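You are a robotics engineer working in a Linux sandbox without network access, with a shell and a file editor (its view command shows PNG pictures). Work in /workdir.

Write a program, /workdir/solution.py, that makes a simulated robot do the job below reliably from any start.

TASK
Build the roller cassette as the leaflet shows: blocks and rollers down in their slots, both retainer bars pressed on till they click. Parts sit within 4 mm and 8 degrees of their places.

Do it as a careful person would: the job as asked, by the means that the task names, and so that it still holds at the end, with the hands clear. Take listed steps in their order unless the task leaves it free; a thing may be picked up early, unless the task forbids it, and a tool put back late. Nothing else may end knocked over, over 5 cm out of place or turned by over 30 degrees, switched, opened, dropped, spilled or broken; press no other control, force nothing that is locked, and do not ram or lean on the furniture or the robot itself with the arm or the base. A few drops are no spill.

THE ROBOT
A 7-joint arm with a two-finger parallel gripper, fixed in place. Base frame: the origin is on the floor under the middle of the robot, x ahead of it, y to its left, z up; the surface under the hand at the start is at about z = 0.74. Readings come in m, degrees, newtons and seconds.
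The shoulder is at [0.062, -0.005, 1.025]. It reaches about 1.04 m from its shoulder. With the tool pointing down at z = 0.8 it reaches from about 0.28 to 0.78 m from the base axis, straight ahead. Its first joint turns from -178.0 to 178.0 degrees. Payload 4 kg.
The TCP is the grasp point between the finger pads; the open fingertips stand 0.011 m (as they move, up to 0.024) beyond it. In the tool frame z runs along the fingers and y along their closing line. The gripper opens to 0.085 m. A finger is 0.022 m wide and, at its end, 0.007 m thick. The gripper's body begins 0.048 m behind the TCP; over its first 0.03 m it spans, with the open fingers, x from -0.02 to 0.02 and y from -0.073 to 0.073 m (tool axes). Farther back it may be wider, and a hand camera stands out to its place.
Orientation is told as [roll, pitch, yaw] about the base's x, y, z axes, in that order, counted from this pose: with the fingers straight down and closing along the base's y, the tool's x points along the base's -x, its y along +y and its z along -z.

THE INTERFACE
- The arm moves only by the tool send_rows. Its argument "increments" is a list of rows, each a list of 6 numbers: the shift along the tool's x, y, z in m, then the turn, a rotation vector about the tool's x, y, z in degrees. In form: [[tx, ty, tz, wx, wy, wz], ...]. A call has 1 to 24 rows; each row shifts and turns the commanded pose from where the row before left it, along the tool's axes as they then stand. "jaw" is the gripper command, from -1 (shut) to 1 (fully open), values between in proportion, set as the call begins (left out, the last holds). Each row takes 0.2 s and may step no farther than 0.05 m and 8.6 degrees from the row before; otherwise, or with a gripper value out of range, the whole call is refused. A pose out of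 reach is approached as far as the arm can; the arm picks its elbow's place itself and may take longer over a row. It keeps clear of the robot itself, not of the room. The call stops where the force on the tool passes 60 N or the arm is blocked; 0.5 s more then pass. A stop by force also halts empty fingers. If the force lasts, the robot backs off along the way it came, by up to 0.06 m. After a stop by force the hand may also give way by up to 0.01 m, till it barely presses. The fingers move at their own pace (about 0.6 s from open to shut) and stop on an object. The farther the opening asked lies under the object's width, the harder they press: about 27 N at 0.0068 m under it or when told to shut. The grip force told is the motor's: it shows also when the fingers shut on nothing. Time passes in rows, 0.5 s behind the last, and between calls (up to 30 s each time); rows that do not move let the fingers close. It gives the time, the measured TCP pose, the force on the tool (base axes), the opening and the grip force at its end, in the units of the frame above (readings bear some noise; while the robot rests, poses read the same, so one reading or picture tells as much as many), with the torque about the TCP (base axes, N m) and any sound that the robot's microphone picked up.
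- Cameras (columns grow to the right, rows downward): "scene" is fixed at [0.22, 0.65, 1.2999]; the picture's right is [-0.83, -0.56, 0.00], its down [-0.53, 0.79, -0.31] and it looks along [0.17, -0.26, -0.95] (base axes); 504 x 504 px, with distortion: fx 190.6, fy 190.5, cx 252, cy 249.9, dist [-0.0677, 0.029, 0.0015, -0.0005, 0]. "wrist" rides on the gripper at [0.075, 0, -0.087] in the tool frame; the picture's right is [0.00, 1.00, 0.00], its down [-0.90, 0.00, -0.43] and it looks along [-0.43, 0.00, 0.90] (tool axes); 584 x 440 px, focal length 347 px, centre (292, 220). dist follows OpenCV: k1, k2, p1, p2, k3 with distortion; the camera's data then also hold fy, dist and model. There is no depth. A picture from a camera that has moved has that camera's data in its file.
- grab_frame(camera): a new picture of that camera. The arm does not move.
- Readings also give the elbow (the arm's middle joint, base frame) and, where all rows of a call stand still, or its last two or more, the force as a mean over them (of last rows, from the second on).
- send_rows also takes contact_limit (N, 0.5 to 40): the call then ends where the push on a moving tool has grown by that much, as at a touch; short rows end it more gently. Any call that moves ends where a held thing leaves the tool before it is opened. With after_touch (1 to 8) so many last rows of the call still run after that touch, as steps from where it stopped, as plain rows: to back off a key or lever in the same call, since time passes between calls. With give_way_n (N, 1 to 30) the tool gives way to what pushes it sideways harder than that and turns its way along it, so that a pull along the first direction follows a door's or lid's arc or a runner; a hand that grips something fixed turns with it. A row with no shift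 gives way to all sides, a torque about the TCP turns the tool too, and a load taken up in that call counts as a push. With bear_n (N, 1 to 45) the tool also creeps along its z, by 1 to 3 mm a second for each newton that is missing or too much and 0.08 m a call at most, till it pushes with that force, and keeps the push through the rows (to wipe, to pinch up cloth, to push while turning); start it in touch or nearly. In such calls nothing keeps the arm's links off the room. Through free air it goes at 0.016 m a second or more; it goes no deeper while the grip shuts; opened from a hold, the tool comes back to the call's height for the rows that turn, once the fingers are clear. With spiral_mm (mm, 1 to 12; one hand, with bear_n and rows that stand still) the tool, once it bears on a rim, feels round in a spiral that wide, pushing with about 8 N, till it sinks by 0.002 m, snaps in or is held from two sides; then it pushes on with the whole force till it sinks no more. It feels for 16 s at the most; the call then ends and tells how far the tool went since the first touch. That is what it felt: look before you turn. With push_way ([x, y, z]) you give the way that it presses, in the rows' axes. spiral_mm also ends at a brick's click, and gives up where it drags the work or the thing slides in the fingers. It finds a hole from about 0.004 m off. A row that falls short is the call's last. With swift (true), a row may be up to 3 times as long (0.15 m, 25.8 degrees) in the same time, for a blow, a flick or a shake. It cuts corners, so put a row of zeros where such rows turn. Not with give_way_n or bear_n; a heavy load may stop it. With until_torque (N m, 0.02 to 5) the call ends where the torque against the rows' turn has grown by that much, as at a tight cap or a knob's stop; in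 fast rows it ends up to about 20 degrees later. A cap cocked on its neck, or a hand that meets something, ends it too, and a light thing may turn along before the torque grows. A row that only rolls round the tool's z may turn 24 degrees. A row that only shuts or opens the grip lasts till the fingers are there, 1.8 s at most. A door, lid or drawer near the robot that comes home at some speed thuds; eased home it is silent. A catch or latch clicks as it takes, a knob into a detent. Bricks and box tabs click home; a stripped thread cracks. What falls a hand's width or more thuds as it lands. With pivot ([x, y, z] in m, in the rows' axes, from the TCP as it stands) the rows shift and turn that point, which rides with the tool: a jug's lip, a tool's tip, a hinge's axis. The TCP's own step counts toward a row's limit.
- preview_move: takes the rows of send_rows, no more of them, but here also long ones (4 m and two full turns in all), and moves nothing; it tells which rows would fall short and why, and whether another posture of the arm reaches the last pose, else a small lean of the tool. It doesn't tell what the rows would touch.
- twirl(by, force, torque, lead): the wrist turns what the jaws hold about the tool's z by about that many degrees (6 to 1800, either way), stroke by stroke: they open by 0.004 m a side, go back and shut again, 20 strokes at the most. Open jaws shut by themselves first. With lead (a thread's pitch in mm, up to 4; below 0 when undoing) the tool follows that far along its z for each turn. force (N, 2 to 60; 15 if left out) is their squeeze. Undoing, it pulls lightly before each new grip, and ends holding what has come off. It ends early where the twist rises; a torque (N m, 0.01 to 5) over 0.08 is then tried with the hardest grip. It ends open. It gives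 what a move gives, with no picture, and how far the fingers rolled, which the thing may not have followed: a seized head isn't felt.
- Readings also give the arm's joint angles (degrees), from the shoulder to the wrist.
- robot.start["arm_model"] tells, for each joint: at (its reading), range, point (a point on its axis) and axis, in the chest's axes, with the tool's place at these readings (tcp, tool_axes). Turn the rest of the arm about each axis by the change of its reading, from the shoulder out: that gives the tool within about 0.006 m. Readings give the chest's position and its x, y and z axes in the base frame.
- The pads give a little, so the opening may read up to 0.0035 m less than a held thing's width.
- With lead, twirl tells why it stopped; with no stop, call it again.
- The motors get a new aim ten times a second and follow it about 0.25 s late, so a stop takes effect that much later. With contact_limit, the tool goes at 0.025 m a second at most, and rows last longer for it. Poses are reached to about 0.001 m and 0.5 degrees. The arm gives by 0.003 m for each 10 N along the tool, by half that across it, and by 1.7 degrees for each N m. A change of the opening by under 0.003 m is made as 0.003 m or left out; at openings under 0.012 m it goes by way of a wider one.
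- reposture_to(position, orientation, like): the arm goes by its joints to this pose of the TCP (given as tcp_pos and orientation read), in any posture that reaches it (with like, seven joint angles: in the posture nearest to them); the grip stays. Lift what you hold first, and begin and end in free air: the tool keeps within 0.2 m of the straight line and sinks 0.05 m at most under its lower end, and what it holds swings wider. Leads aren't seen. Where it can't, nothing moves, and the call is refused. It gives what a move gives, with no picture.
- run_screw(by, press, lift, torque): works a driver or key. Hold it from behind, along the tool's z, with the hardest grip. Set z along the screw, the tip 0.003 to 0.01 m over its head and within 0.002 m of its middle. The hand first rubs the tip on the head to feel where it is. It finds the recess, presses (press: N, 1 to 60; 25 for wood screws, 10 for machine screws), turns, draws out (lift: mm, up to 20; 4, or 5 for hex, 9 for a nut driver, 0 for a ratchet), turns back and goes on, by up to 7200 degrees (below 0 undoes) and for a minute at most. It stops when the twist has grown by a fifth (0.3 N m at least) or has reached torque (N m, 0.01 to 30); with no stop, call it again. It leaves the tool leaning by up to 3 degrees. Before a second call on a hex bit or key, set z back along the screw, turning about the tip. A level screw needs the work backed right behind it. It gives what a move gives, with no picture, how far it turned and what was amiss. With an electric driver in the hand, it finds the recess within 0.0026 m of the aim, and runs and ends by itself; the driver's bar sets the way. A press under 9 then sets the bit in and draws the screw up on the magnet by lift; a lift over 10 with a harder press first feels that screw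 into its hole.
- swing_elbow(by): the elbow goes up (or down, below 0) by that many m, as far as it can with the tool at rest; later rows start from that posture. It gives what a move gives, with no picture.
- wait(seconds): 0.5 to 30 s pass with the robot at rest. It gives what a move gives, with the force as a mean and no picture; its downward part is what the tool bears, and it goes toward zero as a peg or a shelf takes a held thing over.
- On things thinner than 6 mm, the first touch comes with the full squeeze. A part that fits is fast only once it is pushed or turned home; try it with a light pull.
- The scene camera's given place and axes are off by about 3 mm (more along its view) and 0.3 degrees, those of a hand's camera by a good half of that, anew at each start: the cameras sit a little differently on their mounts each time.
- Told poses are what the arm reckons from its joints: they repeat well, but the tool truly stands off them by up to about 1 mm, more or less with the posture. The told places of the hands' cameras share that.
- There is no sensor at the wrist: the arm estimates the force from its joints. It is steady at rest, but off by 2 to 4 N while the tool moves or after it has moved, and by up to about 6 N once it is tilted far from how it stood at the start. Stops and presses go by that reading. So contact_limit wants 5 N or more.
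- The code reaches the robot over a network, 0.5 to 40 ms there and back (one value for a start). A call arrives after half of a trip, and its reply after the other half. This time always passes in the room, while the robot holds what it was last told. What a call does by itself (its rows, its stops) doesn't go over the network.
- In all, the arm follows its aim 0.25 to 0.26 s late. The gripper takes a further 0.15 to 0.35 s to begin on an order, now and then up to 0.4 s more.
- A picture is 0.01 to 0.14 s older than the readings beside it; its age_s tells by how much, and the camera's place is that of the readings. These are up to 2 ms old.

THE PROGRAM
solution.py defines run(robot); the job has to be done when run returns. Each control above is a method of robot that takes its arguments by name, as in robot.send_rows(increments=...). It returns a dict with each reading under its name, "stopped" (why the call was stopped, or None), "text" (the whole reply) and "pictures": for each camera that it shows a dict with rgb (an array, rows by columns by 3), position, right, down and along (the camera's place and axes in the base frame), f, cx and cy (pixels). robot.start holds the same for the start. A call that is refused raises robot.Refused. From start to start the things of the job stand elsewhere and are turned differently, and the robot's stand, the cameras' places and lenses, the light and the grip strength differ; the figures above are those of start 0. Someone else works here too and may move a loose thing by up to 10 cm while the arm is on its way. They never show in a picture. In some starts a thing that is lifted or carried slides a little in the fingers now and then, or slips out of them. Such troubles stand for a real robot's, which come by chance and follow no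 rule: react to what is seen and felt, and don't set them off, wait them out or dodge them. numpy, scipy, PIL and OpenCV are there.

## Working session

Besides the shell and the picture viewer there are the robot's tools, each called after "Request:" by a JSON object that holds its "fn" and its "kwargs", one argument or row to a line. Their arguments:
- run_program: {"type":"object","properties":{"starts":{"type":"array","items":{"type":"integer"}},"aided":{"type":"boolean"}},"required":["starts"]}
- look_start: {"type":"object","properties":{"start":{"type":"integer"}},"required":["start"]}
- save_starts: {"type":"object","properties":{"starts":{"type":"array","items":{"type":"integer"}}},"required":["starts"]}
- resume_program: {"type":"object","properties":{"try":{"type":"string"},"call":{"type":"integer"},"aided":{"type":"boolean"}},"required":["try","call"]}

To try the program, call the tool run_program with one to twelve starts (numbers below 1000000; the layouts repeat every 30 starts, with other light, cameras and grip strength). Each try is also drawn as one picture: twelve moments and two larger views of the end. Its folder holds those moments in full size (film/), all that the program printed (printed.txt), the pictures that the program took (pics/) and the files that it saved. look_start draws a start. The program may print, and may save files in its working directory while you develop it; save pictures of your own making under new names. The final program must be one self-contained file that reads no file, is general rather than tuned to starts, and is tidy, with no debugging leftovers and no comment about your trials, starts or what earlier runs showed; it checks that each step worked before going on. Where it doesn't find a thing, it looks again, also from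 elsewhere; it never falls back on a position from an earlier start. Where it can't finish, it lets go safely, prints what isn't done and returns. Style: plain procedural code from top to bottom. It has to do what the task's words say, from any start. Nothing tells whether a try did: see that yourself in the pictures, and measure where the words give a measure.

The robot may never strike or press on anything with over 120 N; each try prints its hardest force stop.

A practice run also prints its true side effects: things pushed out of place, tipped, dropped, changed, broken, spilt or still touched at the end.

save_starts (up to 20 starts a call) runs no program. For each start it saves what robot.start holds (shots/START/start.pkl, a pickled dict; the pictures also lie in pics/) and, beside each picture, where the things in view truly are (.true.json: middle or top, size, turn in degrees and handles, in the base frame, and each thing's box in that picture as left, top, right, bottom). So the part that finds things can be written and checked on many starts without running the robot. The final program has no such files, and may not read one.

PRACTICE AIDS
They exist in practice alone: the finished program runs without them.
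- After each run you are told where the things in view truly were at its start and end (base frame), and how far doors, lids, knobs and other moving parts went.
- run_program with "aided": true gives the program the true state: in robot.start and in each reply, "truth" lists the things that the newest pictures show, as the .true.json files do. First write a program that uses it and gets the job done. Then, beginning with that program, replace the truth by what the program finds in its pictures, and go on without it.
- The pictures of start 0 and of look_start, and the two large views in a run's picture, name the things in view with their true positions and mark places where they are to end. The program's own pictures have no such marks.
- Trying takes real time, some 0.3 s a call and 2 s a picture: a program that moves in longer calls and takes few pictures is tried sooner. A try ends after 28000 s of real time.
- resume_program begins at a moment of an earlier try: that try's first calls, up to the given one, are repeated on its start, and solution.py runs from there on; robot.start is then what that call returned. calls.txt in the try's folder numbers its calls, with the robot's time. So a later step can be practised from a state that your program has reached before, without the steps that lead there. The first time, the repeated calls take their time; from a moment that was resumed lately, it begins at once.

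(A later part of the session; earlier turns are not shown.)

```bash
cd /workdir; cat src/f_handle.py dbg.py build.sh t0.py m3.py
```

```text
# ---------------------------------------------------------------- handling the parts

# The height in the frame from which each kind of part is lowered, and that above which it has play.
ENTRY = {"low block": (91, 91), "tall block": (91, 91), "metal roller": (101, 36), "rubber roller": (101, 62),
         "adhesive roll": (101, 101), "retainer bar": (101, 101)}


def holding(job):
    """Tells whether the fingers still stand on the part."""
    if job.held and not -0.005 < job.reading["finger_gap"] - job.held.width < 0.003:
        job.held = None
    return job.held is not None


def release(job):
    """Opens a little, draws the fingers straight up and only then opens wider."""
    move(job, pose(z=job.tool[2, 3] - job.aim[2, 3]) @ job.aim)
    set_jaw(job, job.held.width + 0.006)
    job.held = None
    move(job, leaned(job, pose(z=0.03) @ job.aim), 0.01)


def take(job, part, grip):
    """Looks at a part from close above, grips it and lifts it. Tells whether it is in the hand."""
    hover = pick_pose(job, part, grip) @ pose(z=-HOVER)
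    travel(job, hover, jaw=jaw_for(grip.width + 2 * FINGER_PLAY))
    note_parts(job, look(job))
    if not any(other is part for other in job.loose) or room_to_pick(job, part, grip) < MM:
        return False
    pick = pick_pose(job, part, grip)
    settle(job, pick @ pose(z=-0.03))
    reached = lower(job, pick, 8) or norm(step_between(job.tool, pick)[:3]) < 3 * MM
    job.loose = [other for other in job.loose if other is not part]
    if reached:
        set_jaw(job, 0)
        job.held = SimpleNamespace(kind=part.kind, width=grip.width, offset=hold_offset(part, grip, job.tool))
        job.held.offset[:3, 3] -= np.array([0, 1, 0]) * middle_of(thing(part.kind, job.held.offset))
    if not holding(job):
        set_jaw(job, grip.width + 2 * FINGER_PLAY)
        move(job, hover)
        return False
    job.ground.append(middle_of(part)[:2])
    move(job, pose(z=0.012) @ job.aim, 0.006)
    move(job, job.aim @ pose(z=-0.04), 0.015)
    return holding(job)


def laid_down(job, part):
    """The part as it comes to rest on the table."""
    axes = part.pose[:3, :3]
    if family(part.kind) == "roller":
        T = pose(*part.pose[:3, 3], heading(axes[:, 0]))
    else:
        up = max(np.r_[axes.T, -axes.T], key=lambda axis: axis[2])
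        T = turned(part.pose, rotation_onto(up, [0, 0, 1]), middle_of(part))
    return thing(part.kind, pose(z=job.table - corners_of(thing(part.kind, T))[:, 2].min()) @ T)


def put_down(job, rest=None):
    """Sets the held part down on an open place of the table, resting as told or else as it is held."""
    part = in_hand(job)[0]
    rest = laid_down(job, part).pose if rest is None else rest
    T = put_pose(job, part, rest)
    for _ in range(3):
        travel(job, pose(z=0.05) @ T)
        if not holding(job):
            return
        view = look(job)
        measure_hold(job, view)
        note_parts(job, view, hand=in_hand(job))
        T = put_pose(job, part, rest)
        if norm(step_between(job.aim, T)[3:]) < 30 and apart(T, job.aim) < 0.03:
            break
    move(job, pose(z=0.03) @ T)
    lower(job, pose(z=-0.003) @ T, 6)
    if holding(job):
        job.loose.append(laid_down(job, in_hand(job)[0]))
        release(job)


def fetch(job, kind, seat):
    """Gets a part of this kind into the hand with a grip that fits its seat. Returns the seat, turned to suit."""
    for _ in range(12):
        if not any(part.kind == kind for part in job.loose):
            search(job, kind)
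        parts = sorted((part for part in job.loose if part.kind == kind),
                       key=lambda part: (not is_upright(part), apart(part.pose, job.frame.pose)))
        for part, planner in [(part, plan_for_seat) for part in parts] + [(part, plan_for_table) for part in parts]:
            plan = planner(job, part, seat) if planner is plan_for_seat else planner(job, part)
            if plan:
                break
        else:
            raise Unfinished(f"no {kind} can be gripped")
        if take(job, part, plan.grip):
            if plan.seat is not None:
                return plan.seat
            put_down(job, plan.rest)
    raise Unfinished(f"no {kind} could be taken")


def over_seat(job, seat, height):
    """The tool pose that holds the part straight above its seat, at a height in the frame."""
    return leaned(job, job.frame.pose @ pose(z=height - seat[2, 3]) @ seat @ inverse(job.held.offset))


def above_seat_by(job, seat):
    return (inverse(job.frame.pose) @ job.tool @ job.held.offset)[2, 3] - seat[2, 3]


def sight(job):
    """Measures the part in the hand and the frame in one picture. Tells whether both were seen."""
    view = look(job)
    quality = measure_hold(job, view)
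    return locate_frame(job, view, in_hand(job)) and quality > 0.2


def insert(job, seat):
    """Lowers the held part into its seat and lets go. Tells whether it went all the way down."""
    entry, tight = (height * MM for height in ENTRY[job.held.kind])
    enough = 5 * MM if job.held.kind == "retainer bar" else 2 * MM
    for _ in range(3):
        travel(job, over_seat(job, seat, entry + 0.03))
        if not holding(job):
            return False
        if not sight(job):
            refind_frame(job)
            continue
        settle(job, over_seat(job, seat, entry))
        if not (holding(job) and sight(job)):
            continue
        settle(job, over_seat(job, seat, entry))
        if not holding(job):
            return False
        if tight < entry and lower(job, over_seat(job, seat, tight), 8):
            settle(job, over_seat(job, seat, tight))
        for force in (9, 12, 15):
            if not holding(job):
                return False
            lower(job, pose(z=-above_seat_by(job, seat) - 0.003) @ job.tool, force)
            if holding(job) and above_seat_by(job, seat) < enough:
                release(job)
                return True
        if not holding(job):
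            return False
        lower(job, pose(z=entry - seat[2, 3] - above_seat_by(job, seat)) @ job.tool, 25)
    if holding(job):
        put_down(job)
    return False


def sits(job, kind, seat):
    """Looks whether a part is in its seat."""
    above = pose(z=job.table + 0.145 - job.aim[2, 3]) @ job.aim
    move(job, leaned(job, above), 0.02)
    view = look(job)
    locate_frame(job, view)
    others, wanted = [job.frame] + assembled(job), job.frame.pose @ seat
    T = fit(view, MODELS[kind], wanted, (1, 1, 2, 0.3, 0.3, 0.5), others)
    return score(view, MODELS[kind], T, others) > 0.1 and norm(step_between(wanted, T)[:3]) < 5 * MM


def press(job, seat):
    """Presses a bar home with the shut fingertips on its rib, till it clicks."""
    rib = job.frame.pose @ seat @ pose(z=MODELS["retainer bar"].high[2])
    top = min((rib @ pose(z=fingertip(0), yaw=half_turn) @ DOWN for half_turn in (0, 180)),
              key=lambda T: abs(twist(job, T) - twist(job, job.tool)))
    travel(job, leaned(job, pose(z=0.012) @ top), jaw=-1)
    settle(job, leaned(job, pose(z=0.012) @ top))
    lower(job, leaned(job, top), 6)
    while not job.clicked and job.reading["contact_force"][2] < 45 and job.aim[2, 3] > top[2, 3] - 0.02:
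        move(job, pose(z=-0.002) @ job.aim)
    move(job, leaned(job, pose(z=0.03) @ top))
    if not job.clicked:
        raise Unfinished("a retainer bar did not click")


def steps():
    """The parts and their seats in the frame, in the leaflet's order."""
    slots = list(product((-0.085, 0.085), (-0.021, 0.021)))
    return ([("low block", pose(x, y, 0.0135)) for x, y in slots]
            + [("metal roller", pose(0, y, 0.0235)) for y in (-0.021, 0.021)]
            + [("tall block", pose(x, y, 0.028)) for x, y in slots]
            + [("rubber roller", pose(0, y, 0.048)) for y in (-0.021, 0.021)]
            + [("adhesive roll", pose(0, 0, 0.0745))]
            + [("retainer bar", pose(x, 0, 0.0855)) for x in (-0.085, 0.085)])


def run(robot):
    job = begin(robot)
    try:
        survey(job)
        for kind, seat in steps():
            for _ in range(5):
                turned_seat = fetch(job, kind, seat)
                job.clicked = False
                if insert(job, turned_seat) and sits(job, kind, seat):
                    break
            else:
                raise Unfinished(f"the {kind} was lost again and again")
            if kind == "retainer bar" and not job.clicked:
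                press(job, seat)
            job.placed.append((kind, seat))
        travel(job, station(job, bearing(job, job.frame.pose), 0.5, 0.25, -90), jaw=1)
        look(job)
        print("The cassette is built.")
    except Unfinished as reason:
        if holding(job):
            put_down(job)
        move(job, within_reach(job, pose(z=job.table + 0.25 - job.aim[2, 3]) @ job.aim))
        print(f"Not finished: {reason}.")


import pickle as _pickle, time as _time, sys as _sys
_n = [0]; _truth = [None]
_log = open('log.txt', 'w', buffering=1)
_print = print
def print(*a):
    _print(*a, file=_log)
    if str(a[0]).startswith(('Not', 'The')): _print(*a)
def _f(T): return '(%.4f %.4f %.4f y%.1f)' % (*T[:3, 3], heading(T[:3, 0]))
def _v(x, n=1): return '[' + ' '.join('%.*f' % (n, a) for a in x) + ']'
def _s(x): return _v(np.r_[x[:3] * 1e3, x[3:]])
def look(job):
    reply = job.robot.grab_frame(camera="wrist")
    picture = reply["pictures"]["wrist"]
    _n[0] += 1; _truth[0] = reply.get('truth')
    if isinstance(_truth[0], dict): _truth[0] = _truth[0].get('things')
    tag = _sys._getframe(1).f_code.co_name
    with open('v%03d.pkl' % _n[0], 'wb') as f:
        _pickle.dump(dict(picture=picture, tool=job.tool, mount=job.mount, gap=job.reading["finger_gap"], tag=tag, table=job.table,
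            truth=reply.get('truth'), held=vars(job.held) if job.held else None, placed=job.placed, shoulder=job.shoulder,
            frame=job.frame.pose if job.frame else None,
            things=[(t.kind, t.pose) for t in all_things(job)]), f)
    print('  look v%03d %s t=%.0f' % (_n[0], tag, job.reading['time_s']))
    return make_view(picture, job.tool @ job.mount, job.tool, job.reading["finger_gap"])
_follow = follow
_calls = [0]
def follow(job, poses, **o):
    ok = _follow(job, poses, **o)
    r = job.reading; who = _sys._getframe(1).f_code.co_name
    snd = {k: v for k, v in r.items() if 'sound' in k or 'hear' in k}
    if not ok or (who in ('lower', 'set_jaw') and _sys._getframe(2).f_code.co_name != 'travel') or any(snd.values()) or norm(r['contact_force']) > 8 or (job.held and abs(r['finger_gap'] - job.held.width) > .003):
        print('    %s ok=%d t=%.1f miss%s F%s gap%.1f %s %s' % (who, ok, r['time_s'], _s(step_between(poses[-1], job.tool)), _v(r['contact_force']), r['finger_gap'] * 1e3, (r['stopped'] or '').replace('the force on the tool changed by as much as was asked; the commanded pose now lies on the row\'s line, as far along as the tool got', 'touch'), snd or ''))
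        if 'click' in r['text'] or 'thud' in r['text'] or (not ok and not r['stopped']): print('    TEXT', r['text'].replace('\n', ' | '))
    return ok
_survey = survey
def survey(job):
    _survey(job)
    for t in all_things(job): print('  ', t.kind, _f(t.pose), '%.2f' % t.seen_from)
_take = take
def take(job, part, grip):
    print(' take', part.kind, _f(part.pose), 'up%.1f r%.3f' % (part.pose[2, 2], radius(job, part.pose)), 'ax%d p%d r%d' % (grip.axis, grip.pitch, grip.roll), 'tw%.0f' % twist(job, pick_pose(job, part, grip)))
    ok = _take(job, part, grip)
    if not ok: print(' TAKE FAILED')
    return ok
_mh = measure_hold
def measure_hold(job, view):
    before = job.held.offset.copy()
    q = _mh(job, view)
    D = job.held.offset @ inverse(before); c = middle_of(thing(job.held.kind, before))
    extra = ''
    if _truth[0]:
        m = middle_of(in_hand(job)[0]); t = min(_truth[0], key=lambda t: norm(np.array(t['centre']) - m))
        extra = 'ERR' + _v(job.tool[:3, :3].T @ (m - t['centre']) * 1e3)
    print('    hold %s q%.2f d%s rot%s %s' % (job.held.kind[:3], q, _v((apply(D, c) - c) * 1e3), _v(Rotation.from_matrix(D[:3, :3]).as_rotvec(degrees=True)), extra))
    return q
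_lf = locate_frame
def locate_frame(job, view, hand=()):
    before = job.frame.pose.copy()
    ok = _lf(job, view, hand)
    print('    frame ok=%d q%.2f d%s' % (ok, score(view, job.frame.model, job.frame.pose, assembled(job) + list(hand)), _s(step_between(before, job.frame.pose))))
    return ok
_release = release
def release(job):
    print('    release at', _s(step_between(job.frame.pose, job.tool @ job.held.offset)))
    _release(job)
_np = note_parts
def note_parts(job, view, *a, **k):
    before = [(p, p.pose.copy()) for p in job.loose]
    _np(job, view, *a, **k)
    for p, T in before:
        if not any(p is q for q in job.loose): print('    GONE', p.kind, _f(T))
    for q in job.loose:
        if not any(p is q for p, _ in before): print('    NEW', q.kind, _f(q.pose), 'up%.1f q%.2f' % (q.pose[2, 2], getattr(q, 'quality', 0)))
_pd = put_down
def put_down(job, *a):
    print(' put_down'); return _pd(job, *a)
_ins = insert
def insert(job, seat):
    print(' insert', job.held.kind, _f(seat), 'r%.3f' % radius(job, job.frame.pose @ seat))
    ok = _ins(job, seat)
    print(' -> inserted' if ok else ' -> INSERT FAILED')
    return ok
_sits = sits
def sits(job, kind, seat):
    global fit
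    f0, last = fit, []
    def fit(view, model, start, freedom, others=(), *a, **k):
        T = f0(view, model, start, freedom, others, *a, **k); last[:] = [score(view, model, T, others), step_between(start, T)]; return T
    try: ok = _sits(job, kind, seat)
    finally: fit = f0
    print('    sits=%d %s q%.2f d%s' % (ok, kind, last[0], _s(last[1])))
    return ok
#!/bin/sh
cd /workdir; if [ "$1" = final ]; then cat src/*.py > solution.py; else cat src/*.py dbg.py > solution.py; fi; python -c "import solution"
from dev import *
import time
exec(''.join(open(f).read() for f in sorted(glob.glob('src/*.py'))))
def lv(f):
    d=pickle.load(open(f,'rb')); v=make_view(d['picture'],d['tool']@d['mount'],d['tool'],d['gap']); v.d=d; v.rgb=d['picture']['rgb']; return v
def draw(v,things,s=2,held=False,others=(),gam=.7):
    im=cv2.resize((255*(v.rgb/255)**gam).astype(np.uint8),None,fx=s,fy=s,interpolation=cv2.INTER_CUBIC)
    for t in things:
        for q in visible_edges(v,t.model,t.pose,others,held).pixels: cv2.circle(im,(int((q[0]+.5)*s),int((q[1]+.5)*s)),1,(0,255,255),-1)
    return im
def xy(T): return '(%.4f %.4f %.4f %.1f)'%(*T[:3,3],heading(T[:3,0]))
from t0 import *
import sys
# args: run/N[r][z]  (r = raw, z = zoom on fingers)
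ims=[]
for a in sys.argv[1:]:
    d,n=a.split('/'); raw='r' in n; z='z' in n; k=int(n.strip('rz'))
    v=lv(f'runs/{d}/v{k:03d}.pkl'); th=[thing(k,T) for k,T in v.d['things']]
    h=v.d['held']
    if z:
        im=draw(v,[] if raw or not h else [thing(h['kind'],v.tool@h['offset'])],s=3,held=True)[3*205:3*205+440,3*292-292:3*292+292].copy()
    else: im=draw(v,[] if raw else th+([thing(h['kind'],v.tool@h['offset'])] if h else []),s=1)
    cv2.putText(im,a+' '+v.d['tag'],(5,20),0,.6,(255,255,255),2); ims.append(im)
if len(ims)==1: save('m',ims[0],2)
else:
    while len(ims)%2: ims.append(ims[0]*0)
    save('m',np.vstack([np.hstack(ims[i:i+2]) for i in range(0,len(ims),2)]))
```

```bash
cd /workdir; grep -n -E "60 N|blocked|FAILED|GONE|sits=0|Not|put_down|heard" runs/011_start1/log.txt | cut -c1-220 | head -60; echo; grep -n "insert ret" runs/011_start1/log.txt
```

```text
294:    move ok=1 t=700.7 miss[-0.2 -0.0 -6.7 0.0 -0.0 0.0] F[-5.2 0.3 15.2] gap0.0  {'heard': 'snap'}
312:    sits=0 retainer bar q-0.01 d[0.1 -0.6 0.9 0.1 -0.0 0.0]
321:    travel ok=0 t=836.9 miss[-20.4 -49.8 -12.7 -3.5 0.2 2.4] F[-1.5 1.1 -1.4] gap28.5 stopped in row 14: the force on the tool passed its limit at 60 N (the readings are from after the stop); the commanded pose is no
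323:    move ok=0 t=839.8 miss[21.0 -45.4 -84.0 -4.0 -0.4 -0.0] F[-1.7 2.1 0.6] gap28.0 stopped in row 4: the force on the tool passed its limit at 60 N (the readings are from after the stop); the commanded pose is now t
324:    move ok=0 t=841.0 miss[16.7 -44.0 -54.9 -5.1 -0.8 -0.2] F[-2.8 2.5 -0.4] gap28.0 stopped in row 4: the force on the tool passed its limit at 60 N (the readings are from after the stop); the commanded pose is now 
325:    move ok=0 t=842.0 miss[16.5 -44.7 -39.9 -4.6 -0.6 -0.1] F[-2.6 2.0 -0.3] gap28.0 stopped in row 3: the force on the tool passed its limit at 60 N (the readings are from after the stop); the commanded pose is now 
326:    move ok=0 t=843.2 miss[13.0 -44.2 -23.1 -5.7 -1.0 -0.5] F[-3.0 1.4 0.2] gap28.0 stopped in row 4: the force on the tool passed its limit at 60 N (the readings are from after the stop); the commanded pose is now t
329:    move ok=0 t=846.5 miss[13.0 -55.3 5.5 2.2 -0.4 -1.2] F[-2.0 1.4 -0.8] gap28.0 stopped in row 3: the arm was blocked (hand on something outside); the commanded pose is now the measured one 
330: TAKE FAILED
331:    travel ok=0 t=848.8 miss[31.0 15.8 71.7 -0.9 21.3 14.7] F[-1.2 0.1 -1.1] gap85.3 stopped in row 10: the arm was blocked; the commanded pose is now the measured one 
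337:    travel ok=0 t=872.7 miss[-35.3 -51.1 -16.1 -0.3 0.2 -0.1] F[-1.7 1.7 -1.0] gap30.5 stopped in row 19: the force on the tool passed its limit at 60 N (the readings are from after the stop); the commanded pose is n
339:    move ok=0 t=876.7 miss[9.7 -47.6 -69.9 -3.2 0.5 -0.6] F[-1.7 1.5 -1.4] gap30.5 stopped in row 5: the force on the tool passed its limit at 60 N (the readings are from after the stop); the commanded pose is now th
340:    move ok=0 t=878.4 miss[10.6 -50.7 -45.7 -0.7 -2.6 -0.5] F[-3.0 3.8 0.6] gap30.5 stopped in row 6: the arm was blocked (hand on something outside); the commanded pose is now the measured one 
341:    move ok=0 t=879.6 miss[20.0 -49.7 -31.1 -1.5 -1.1 -0.9] F[-2.3 2.0 0.4] gap30.5 stopped in row 4: the force on the tool passed its limit at 60 N (the readings are from after the stop); the commanded pose is now t
342:    move ok=0 t=881.2 miss[18.6 -52.3 -26.2 0.5 -2.8 -2.4] F[-1.5 1.9 -0.3] gap30.5 stopped in row 5: the arm was blocked (hand on something outside); the commanded pose is now the measured one 
345:    move ok=0 t=884.5 miss[12.2 -51.1 5.3 -0.6 -2.2 -1.6] F[-4.3 4.1 -0.3] gap30.5 stopped in row 3: the arm was blocked (hand on something outside); the commanded pose is now the measured one 
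346: TAKE FAILED
350:    travel ok=0 t=901.8 miss[-13.5 -54.5 -9.3 2.6 -2.5 -0.4] F[-3.4 3.8 0.8] gap29.5 stopped in row 21: the arm was blocked; the commanded pose is now the measured one 
352:    move ok=0 t=904.8 miss[30.6 -53.2 -70.8 -0.2 -1.6 -2.3] F[-1.7 1.5 0.0] gap29.5 stopped in row 4: the force on the tool passed its limit at 60 N (the readings are from after the stop); the commanded pose is now t
353:    move ok=0 t=906.5 miss[27.3 -52.9 -44.9 -0.5 -2.9 -2.1] F[-1.6 2.0 -0.2] gap29.5 stopped in row 6: the force on the tool passed its limit at 60 N (the readings are from after the stop); the commanded pose is now 
354:    move ok=0 t=908.2 miss[29.8 -57.0 -33.7 2.2 -2.1 -3.0] F[-1.8 -0.1 0.4] gap29.5 stopped in row 5: the arm was blocked (hand on something outside); the commanded pose is now the measured one 
355:    move ok=0 t=910.0 miss[28.3 -54.9 -27.7 0.5 -2.2 -3.4] F[-1.2 2.1 0.4] gap29.5 stopped in row 5: the arm was blocked (hand on something outside); the commanded pose is now the measured one 
358:    move ok=0 t=913.2 miss[22.2 -48.1 7.4 -2.8 -1.7 -3.0] F[-4.4 6.7 0.3] gap29.5 stopped in row 3: the arm was blocked (hand on something outside); the commanded pose is now the measured one 
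359: TAKE FAILED
362:    GONE low block (0.2031 -0.4988 0.7515 y173.9)
365:    travel ok=0 t=941.4 miss[-19.1 -47.1 -10.7 -2.6 1.3 1.2] F[-2.1 0.8 0.0] gap27.5 stopped in row 14: the force on the tool passed its limit at 60 N (the readings are from after the stop); the commanded pose is now
367:    move ok=0 t=945.0 miss[21.6 -45.1 -84.2 -3.6 0.8 -0.3] F[-3.4 2.3 0.3] gap27.5 stopped in row 4: the force on the tool passed its limit at 60 N (the readings are from after the stop); the commanded pose is now th
368:    move ok=0 t=946.2 miss[18.9 -44.2 -56.6 -4.6 -0.1 -0.3] F[-0.5 2.0 -0.6] gap27.5 stopped in row 4: the force on the tool passed its limit at 60 N (the readings are from after the stop); the commanded pose is now 
369:    move ok=0 t=947.3 miss[16.5 -43.6 -35.5 -4.9 -0.1 -0.5] F[-1.2 1.7 0.7] gap27.5 stopped in row 3: the force on the tool passed its limit at 60 N (the readings are from after the stop); the commanded pose is now t
370:    move ok=0 t=948.5 miss[14.1 -43.7 -18.5 -4.9 -0.6 -0.9] F[-1.9 1.8 -0.1] gap27.5 stopped in row 4: the force on the tool passed its limit at 60 N (the readings are from after the stop); the commanded pose is now 
373:    move ok=0 t=951.7 miss[16.0 -52.8 8.5 2.5 -1.0 -2.3] F[-0.8 1.4 -0.3] gap27.5 stopped in row 3: the arm was blocked (hand on something outside); the commanded pose is now the measured one 
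374: TAKE FAILED
375:    travel ok=0 t=954.5 miss[25.4 13.9 55.7 -0.3 16.8 11.7] F[-1.2 -0.1 -0.2] gap85.3 stopped in row 12: the arm was blocked; the commanded pose is now the measured one 
390:Not finished: no retainer bar was found.

277: insert retainer bar (-0.0850 0.0000 0.0855 y180.0) r0.417
299: insert retainer bar (0.0850 0.0000 0.0855 y0.0) r0.586
```

```bash
cd /workdir; for s in 2 3 4 7 9 10 11; do echo == $s; grep -n -E "60 N|blocked|FAILED|GONE|sits=0|Not|put_down|heard" runs/011_start$s/log.txt | cut -c1-200 | head -40; done
```

```text
== 2
139:    GONE retainer bar (-0.0031 0.3979 0.7385 y44.9)
306:    move ok=1 t=708.8 miss[-0.1 0.3 -6.9 -0.0 -0.3 -0.0] F[-2.0 -1.8 16.6] gap0.0  {'heard': 'snap'}
329:    move ok=1 t=760.1 miss[0.1 -0.1 -6.9 -0.0 0.0 -0.1] F[-3.1 -2.9 14.0] gap0.0  {'heard': 'snap'}
== 3
232: put_down
233:  look v048 put_down t=536
238: -> INSERT FAILED
274: put_down
275:  look v056 put_down t=628
280: -> INSERT FAILED
316: put_down
317:  look v064 put_down t=725
322: -> INSERT FAILED
418:    move ok=1 t=969.8 miss[-0.1 -0.2 -6.7 0.5 -0.1 0.1] F[-2.6 -3.0 15.0] gap0.0  {'heard': 'snap'}
441:    move ok=1 t=1033.0 miss[0.3 0.0 -9.5 -0.2 0.1 -0.1] F[-4.5 -4.9 18.0] gap0.0  {'heard': 'snap'}
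== 4
201: put_down
202:  look v042 put_down t=475
278: TAKE FAILED
292:Not finished: no adhesive roll was found.
== 7
107: TAKE FAILED
244: -> INSERT FAILED
258:Not finished: no rubber roller was found.
== 9
91: put_down
92:  look v018 put_down t=210
206: put_down
207:  look v042 put_down t=509
213: -> INSERT FAILED
296: put_down
297:  look v060 put_down t=718
302: -> INSERT FAILED
338: put_down
339:  look v068 put_down t=826
344: -> INSERT FAILED
440:    move ok=1 t=1080.9 miss[0.1 0.6 -7.0 -0.2 -0.1 0.1] F[-3.0 -2.1 15.8] gap0.0  {'heard': 'snap'}
443:    GONE retainer bar (0.3190 0.1896 0.7385 y109.0)
444: TAKE FAILED
466:    move ok=1 t=1147.5 miss[0.3 -0.1 -6.4 0.2 -0.0 0.0] F[-4.0 -4.6 15.7] gap0.0  {'heard': 'snap'}
== 10
294:    move ok=1 t=694.0 miss[-0.3 -0.1 -4.9 -0.2 -0.0 -0.0] F[-1.4 -2.6 15.0] gap0.0  {'heard': 'snap'}
316:    move ok=1 t=751.1 miss[0.0 -0.2 -7.6 -0.0 -0.2 0.0] F[-0.5 -5.4 17.5] gap0.0  {'heard': 'snap'}
== 11
109:    GONE retainer bar (-0.0077 0.4031 0.7385 y44.5)
295:    move ok=1 t=671.8 miss[0.5 0.1 -6.7 0.2 -0.1 0.0] F[-3.1 -2.6 19.7] gap0.0  {'heard': 'snap'}
301:    travel ok=0 t=698.4 miss[122.2 61.4 2.0 -0.4 0.1 37.2] F[-0.5 -0.8 3.4] gap0.0 stopped in row 18: the held thing left the tool; the commanded pose is now the measured one {'heard': 'thud'}
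302:    TEXT time_s: 698.4 | tcp_pos: [0.4149, 0.3397, 0.8958] | orientation: [0.4, 0.1, 155.1] | contact_force: [-0.5, -0.8, 3.4] | torque: [-0.06, -0.06, -0.08] | finger_gap: 0.0 | grip_force: 35.8 
304: -> INSERT FAILED
329:    move ok=1 t=771.5 miss[1.0 0.2 -8.5 -0.1 -0.2 -0.0] F[-2.5 -4.9 18.5] gap0.0  {'heard': 'snap'}
```

```bash
cd /workdir; sed -n 272,392p runs/011_start1/log.txt | cut -c1-150
```

```text
    sits=1 adhesive roll q0.75 d[-0.5 0.0 0.7 -0.0 -0.2 -0.1]
 take retainer bar (0.5133 -0.2648 0.7380 y111.4) up1.0 r0.525 ax0 p0 r0 tw52
  look v057 take t=658
    lower ok=1 t=663.8 miss[0.3 -0.5 1.0 -0.0 -0.0 -0.2] F[-0.8 -1.3 0.4] gap28.0  
    set_jaw ok=1 t=665.1 miss[0.0 0.0 -0.1 -0.0 -0.0 -0.1] F[-0.8 -1.3 0.6] gap16.0  
 insert retainer bar (-0.0850 0.0000 0.0855 y180.0) r0.417
  look v058 sight t=674
    hold ret q0.67 d[0.0 -0.0 0.6] rot[0.0 -0.5 -0.2] ERR[-0.2 -0.3 2.6]
    frame ok=1 q0.37 d[-0.0 -0.5 -0.2 0.0 0.0 0.0]
  look v059 sight t=677
    hold ret q0.66 d[-0.1 -0.0 0.2] rot[-0.0 -0.1 -0.0] ERR[-0.6 -0.5 2.7]
    frame ok=1 q0.56 d[-0.3 -0.1 -0.1 0.0 0.0 -0.1]
    lower ok=0 t=681.0 miss[-0.0 0.3 -3.4 -0.0 0.0 -0.0] F[-2.4 0.2 1.2] gap16.0 stopped in row 4: touch 
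    release at [-84.9 -0.2 85.9 -0.2 0.1 180.0]
    set_jaw ok=1 t=683.0 miss[-0.0 -0.0 0.1 0.0 0.0 -0.0] F[-2.1 0.2 0.2] gap22.0  
 -> inserted
  look v060 sits t=686
    frame ok=1 q0.26 d[0.0 -0.2 0.3 0.0 0.0 0.3]
    sits=1 retainer bar q0.77 d[0.0 0.7 0.9 0.0 -0.0 -0.3]
    lower ok=0 t=697.0 miss[-0.2 -0.8 -2.5 -0.1 0.1 0.1] F[-0.6 -0.3 1.2] gap0.0 stopped in row 3: touch 
    move ok=1 t=698.8 miss[0.1 0.2 -3.8 0.0 -0.0 0.0] F[-2.7 -0.4 8.9] gap0.0  
    move ok=1 t=699.8 miss[0.2 0.2 -5.7 0.0 -0.0 0.0] F[-4.6 0.7 13.3] gap0.0  
    move ok=1 t=700.7 miss[-0.2 -0.0 -6.7 0.0 -0.0 0.0] F[-5.2 0.3 15.2] gap0.0  {'heard': 'snap'}
 take retainer bar (0.5792 -0.3691 0.7383 y-0.9) up1.0 r0.637 ax0 p0 r0 tw-55
  look v061 take t=710
    lower ok=1 t=716.9 miss[0.8 0.2 0.3 0.0 -0.1 0.2] F[-0.9 1.0 0.6] gap28.0  
    set_jaw ok=1 t=718.0 miss[0.0 -0.0 0.0 0.0 -0.1 0.1] F[-1.2 1.0 0.1] gap16.0  
 insert retainer bar (0.0850 0.0000 0.0855 y0.0) r0.586
  look v062 sight t=727
    hold ret q0.52 d[-0.1 -0.0 0.5] rot[-0.1 -0.4 0.2] ERR[-0.5 0.4 2.7]
    frame ok=1 q0.46 d[-0.3 1.7 0.8 0.0 0.0 -0.1]
  look v063 sight t=732
    hold ret q0.56 d[-0.1 -0.0 0.4] rot[-0.1 -0.3 0.0] ERR[-0.3 0.8 2.6]
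    frame ok=1 q0.56 d[0.2 -0.3 -0.0 0.0 0.0 -0.2]
    lower ok=0 t=735.7 miss[0.7 -0.5 -2.7 -0.0 -0.0 0.0] F[-1.2 -0.2 0.8] gap16.0 stopped in row 4: touch 
    release at [85.5 -0.4 85.2 0.2 -0.1 -0.2]
    set_jaw ok=1 t=737.8 miss[-0.0 0.0 0.0 0.0 -0.0 0.0] F[-1.0 0.0 0.1] gap22.0  
 -> inserted
  look v064 sits t=740
    frame ok=1 q0.30 d[-3.3 0.7 -0.9 0.0 0.0 -0.2]
    sits=0 retainer bar q-0.01 d[0.1 -0.6 0.9 0.1 -0.0 0.0]
  look v065 search t=750
  look v066 search t=758
  look v067 search t=770
  look v068 search t=784
  look v069 search t=796
  look v070 search t=816
    NEW retainer bar (0.4667 -0.5318 0.7565 y92.9) up-1.0 q0.60
 take retainer bar (0.4667 -0.5318 0.7565 y92.9) up-1.0 r0.669 ax0 p36 r0 tw56
    travel ok=0 t=836.9 miss[-20.4 -49.8 -12.7 -3.5 0.2 2.4] F[-1.5 1.1 -1.4] gap28.5 stopped in row 14: the force on the tool passed its limit at 60 
  look v071 take t=838
    move ok=0 t=839.8 miss[21.0 -45.4 -84.0 -4.0 -0.4 -0.0] F[-1.7 2.1 0.6] gap28.0 stopped in row 4: the force on the tool passed its limit at 60 N (
    move ok=0 t=841.0 miss[16.7 -44.0 -54.9 -5.1 -0.8 -0.2] F[-2.8 2.5 -0.4] gap28.0 stopped in row 4: the force on the tool passed its limit at 60 N 
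    move ok=0 t=842.0 miss[16.5 -44.7 -39.9 -4.6 -0.6 -0.1] F[-2.6 2.0 -0.3] gap28.0 stopped in row 3: the force on the tool passed its limit at 60 N 
    move ok=0 t=843.2 miss[13.0 -44.2 -23.1 -5.7 -1.0 -0.5] F[-3.0 1.4 0.2] gap28.0 stopped in row 4: the force on the tool passed its limit at 60 N (
    lower ok=0 t=844.1 miss[13.6 -44.9 -51.4 -4.3 -0.7 -0.6] F[-2.0 2.4 0.2] gap28.0 stopped in row 2: touch 
    set_jaw ok=1 t=844.9 miss[0.3 -0.4 -0.2 0.2 0.3 0.1] F[-2.2 3.5 -0.1] gap28.0  
    move ok=0 t=846.5 miss[13.0 -55.3 5.5 2.2 -0.4 -1.2] F[-2.0 1.4 -0.8] gap28.0 stopped in row 3: the arm was blocked (hand on something outside); t
 TAKE FAILED
    travel ok=0 t=848.8 miss[31.0 15.8 71.7 -0.9 21.3 14.7] F[-1.2 0.1 -1.1] gap85.3 stopped in row 10: the arm was blocked; the commanded pose is now
  look v072 search t=850
    NEW low block (0.2031 -0.4988 0.7515 y173.9) up0.0 q0.48
  look v073 search t=863
    NEW retainer bar (0.6742 -0.5261 0.7465 y81.9) up-0.0 q0.49
 take retainer bar (0.6742 -0.5261 0.7465 y81.9) up-0.0 r0.809 ax2 p25 r0 tw41
    travel ok=0 t=872.7 miss[-35.3 -51.1 -16.1 -0.3 0.2 -0.1] F[-1.7 1.7 -1.0] gap30.5 stopped in row 19: the force on the tool passed its limit at 60
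  look v074 take t=874
    move ok=0 t=876.7 miss[9.7 -47.6 -69.9 -3.2 0.5 -0.6] F[-1.7 1.5 -1.4] gap30.5 stopped in row 5: the force on the tool passed its limit at 60 N (t
    move ok=0 t=878.4 miss[10.6 -50.7 -45.7 -0.7 -2.6 -0.5] F[-3.0 3.8 0.6] gap30.5 stopped in row 6: the arm was blocked (hand on something outside);
    move ok=0 t=879.6 miss[20.0 -49.7 -31.1 -1.5 -1.1 -0.9] F[-2.3 2.0 0.4] gap30.5 stopped in row 4: the force on the tool passed its limit at 60 N (
    move ok=0 t=881.2 miss[18.6 -52.3 -26.2 0.5 -2.8 -2.4] F[-1.5 1.9 -0.3] gap30.5 stopped in row 5: the arm was blocked (hand on something outside);
    lower ok=0 t=882.2 miss[18.7 -54.6 -56.3 2.3 -2.6 -2.6] F[-2.1 1.5 -0.9] gap30.5 stopped in row 2: touch 
    set_jaw ok=1 t=882.9 miss[0.0 0.1 0.1 -0.0 -0.0 0.0] F[-1.9 1.4 -1.4] gap30.5  
    move ok=0 t=884.5 miss[12.2 -51.1 5.3 -0.6 -2.2 -1.6] F[-4.3 4.1 -0.3] gap30.5 stopped in row 3: the arm was blocked (hand on something outside); 
 TAKE FAILED
  look v075 search t=891
    NEW retainer bar (0.6950 -0.5259 0.7465 y95.6) up-0.0 q0.53
 take retainer bar (0.6950 -0.5259 0.7465 y95.6) up-0.0 r0.824 ax2 p30 r0 tw40
    travel ok=0 t=901.8 miss[-13.5 -54.5 -9.3 2.6 -2.5 -0.4] F[-3.4 3.8 0.8] gap29.5 stopped in row 21: the arm was blocked; the commanded pose is now
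  look v076 take t=903
    move ok=0 t=904.8 miss[30.6 -53.2 -70.8 -0.2 -1.6 -2.3] F[-1.7 1.5 0.0] gap29.5 stopped in row 4: the force on the tool passed its limit at 60 N (
    move ok=0 t=906.5 miss[27.3 -52.9 -44.9 -0.5 -2.9 -2.1] F[-1.6 2.0 -0.2] gap29.5 stopped in row 6: the force on the tool passed its limit at 60 N 
    move ok=0 t=908.2 miss[29.8 -57.0 -33.7 2.2 -2.1 -3.0] F[-1.8 -0.1 0.4] gap29.5 stopped in row 5: the arm was blocked (hand on something outside);
    move ok=0 t=910.0 miss[28.3 -54.9 -27.7 0.5 -2.2 -3.4] F[-1.2 2.1 0.4] gap29.5 stopped in row 5: the arm was blocked (hand on something outside); 
    lower ok=0 t=910.9 miss[28.5 -57.0 -55.9 2.6 -2.0 -3.0] F[-2.2 1.9 -1.1] gap29.5 stopped in row 2: touch 
    set_jaw ok=1 t=911.6 miss[0.1 0.0 -0.0 0.1 0.1 0.1] F[-2.1 2.9 -1.3] gap29.5  
    move ok=0 t=913.2 miss[22.2 -48.1 7.4 -2.8 -1.7 -3.0] F[-4.4 6.7 0.3] gap29.5 stopped in row 3: the arm was blocked (hand on something outside); t
 TAKE FAILED
  look v077 search t=920
  look v078 search t=924
    GONE low block (0.2031 -0.4988 0.7515 y173.9)
    NEW retainer bar (0.4750 -0.5328 0.7565 y90.4) up-1.0 q0.61
 take retainer bar (0.4750 -0.5328 0.7565 y90.4) up-1.0 r0.675 ax0 p36 r0 tw53
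    travel ok=0 t=941.4 miss[-19.1 -47.1 -10.7 -2.6 1.3 1.2] F[-2.1 0.8 0.0] gap27.5 stopped in row 14: the force on the tool passed its limit at 60 N
  look v079 take t=942
    move ok=0 t=945.0 miss[21.6 -45.1 -84.2 -3.6 0.8 -0.3] F[-3.4 2.3 0.3] gap27.5 stopped in row 4: the force on the tool passed its limit at 60 N (t
    move ok=0 t=946.2 miss[18.9 -44.2 -56.6 -4.6 -0.1 -0.3] F[-0.5 2.0 -0.6] gap27.5 stopped in row 4: the force on the tool passed its limit at 60 N 
    move ok=0 t=947.3 miss[16.5 -43.6 -35.5 -4.9 -0.1 -0.5] F[-1.2 1.7 0.7] gap27.5 stopped in row 3: the force on the tool passed its limit at 60 N (
    move ok=0 t=948.5 miss[14.1 -43.7 -18.5 -4.9 -0.6 -0.9] F[-1.9 1.8 -0.1] gap27.5 stopped in row 4: the force on the tool passed its limit at 60 N 
    lower ok=0 t=949.4 miss[14.5 -45.2 -47.8 -3.7 -0.3 -0.9] F[-2.1 2.1 0.9] gap27.5 stopped in row 2: touch 
    set_jaw ok=1 t=950.1 miss[-0.3 -0.7 -0.4 0.5 -0.0 -0.0] F[-1.1 3.3 1.3] gap27.5  
    move ok=0 t=951.7 miss[16.0 -52.8 8.5 2.5 -1.0 -2.3] F[-0.8 1.4 -0.3] gap27.5 stopped in row 3: the arm was blocked (hand on something outside); t
 TAKE FAILED
    travel ok=0 t=954.5 miss[25.4 13.9 55.7 -0.3 16.8 11.7] F[-1.2 -0.1 -0.2] gap85.3 stopped in row 12: the arm was blocked; the commanded pose is no
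  look v080 search t=955
  look v081 search t=974
  look v082 search t=980
  look v083 search t=989
  look v084 search t=998
  look v085 search t=1005
    NEW low block (0.2285 0.2306 0.7479 y-40.5) up-0.0 q0.43
  look v086 search t=1024
  look v087 search t=1032
  look v088 search t=1036
  look v089 search t=1039
  look v090 search t=1043
  look v091 search t=1050
    NEW low block (0.2738 -0.5200 0.7479 y-89.6) up0.0 q0.45
Not finished: no retainer bar was found.
```

```bash
cd /workdir; python m3.py 011_start1/64 011_start1/64r 011_start1/70 011_start1/73
```

```text
(no output)
```

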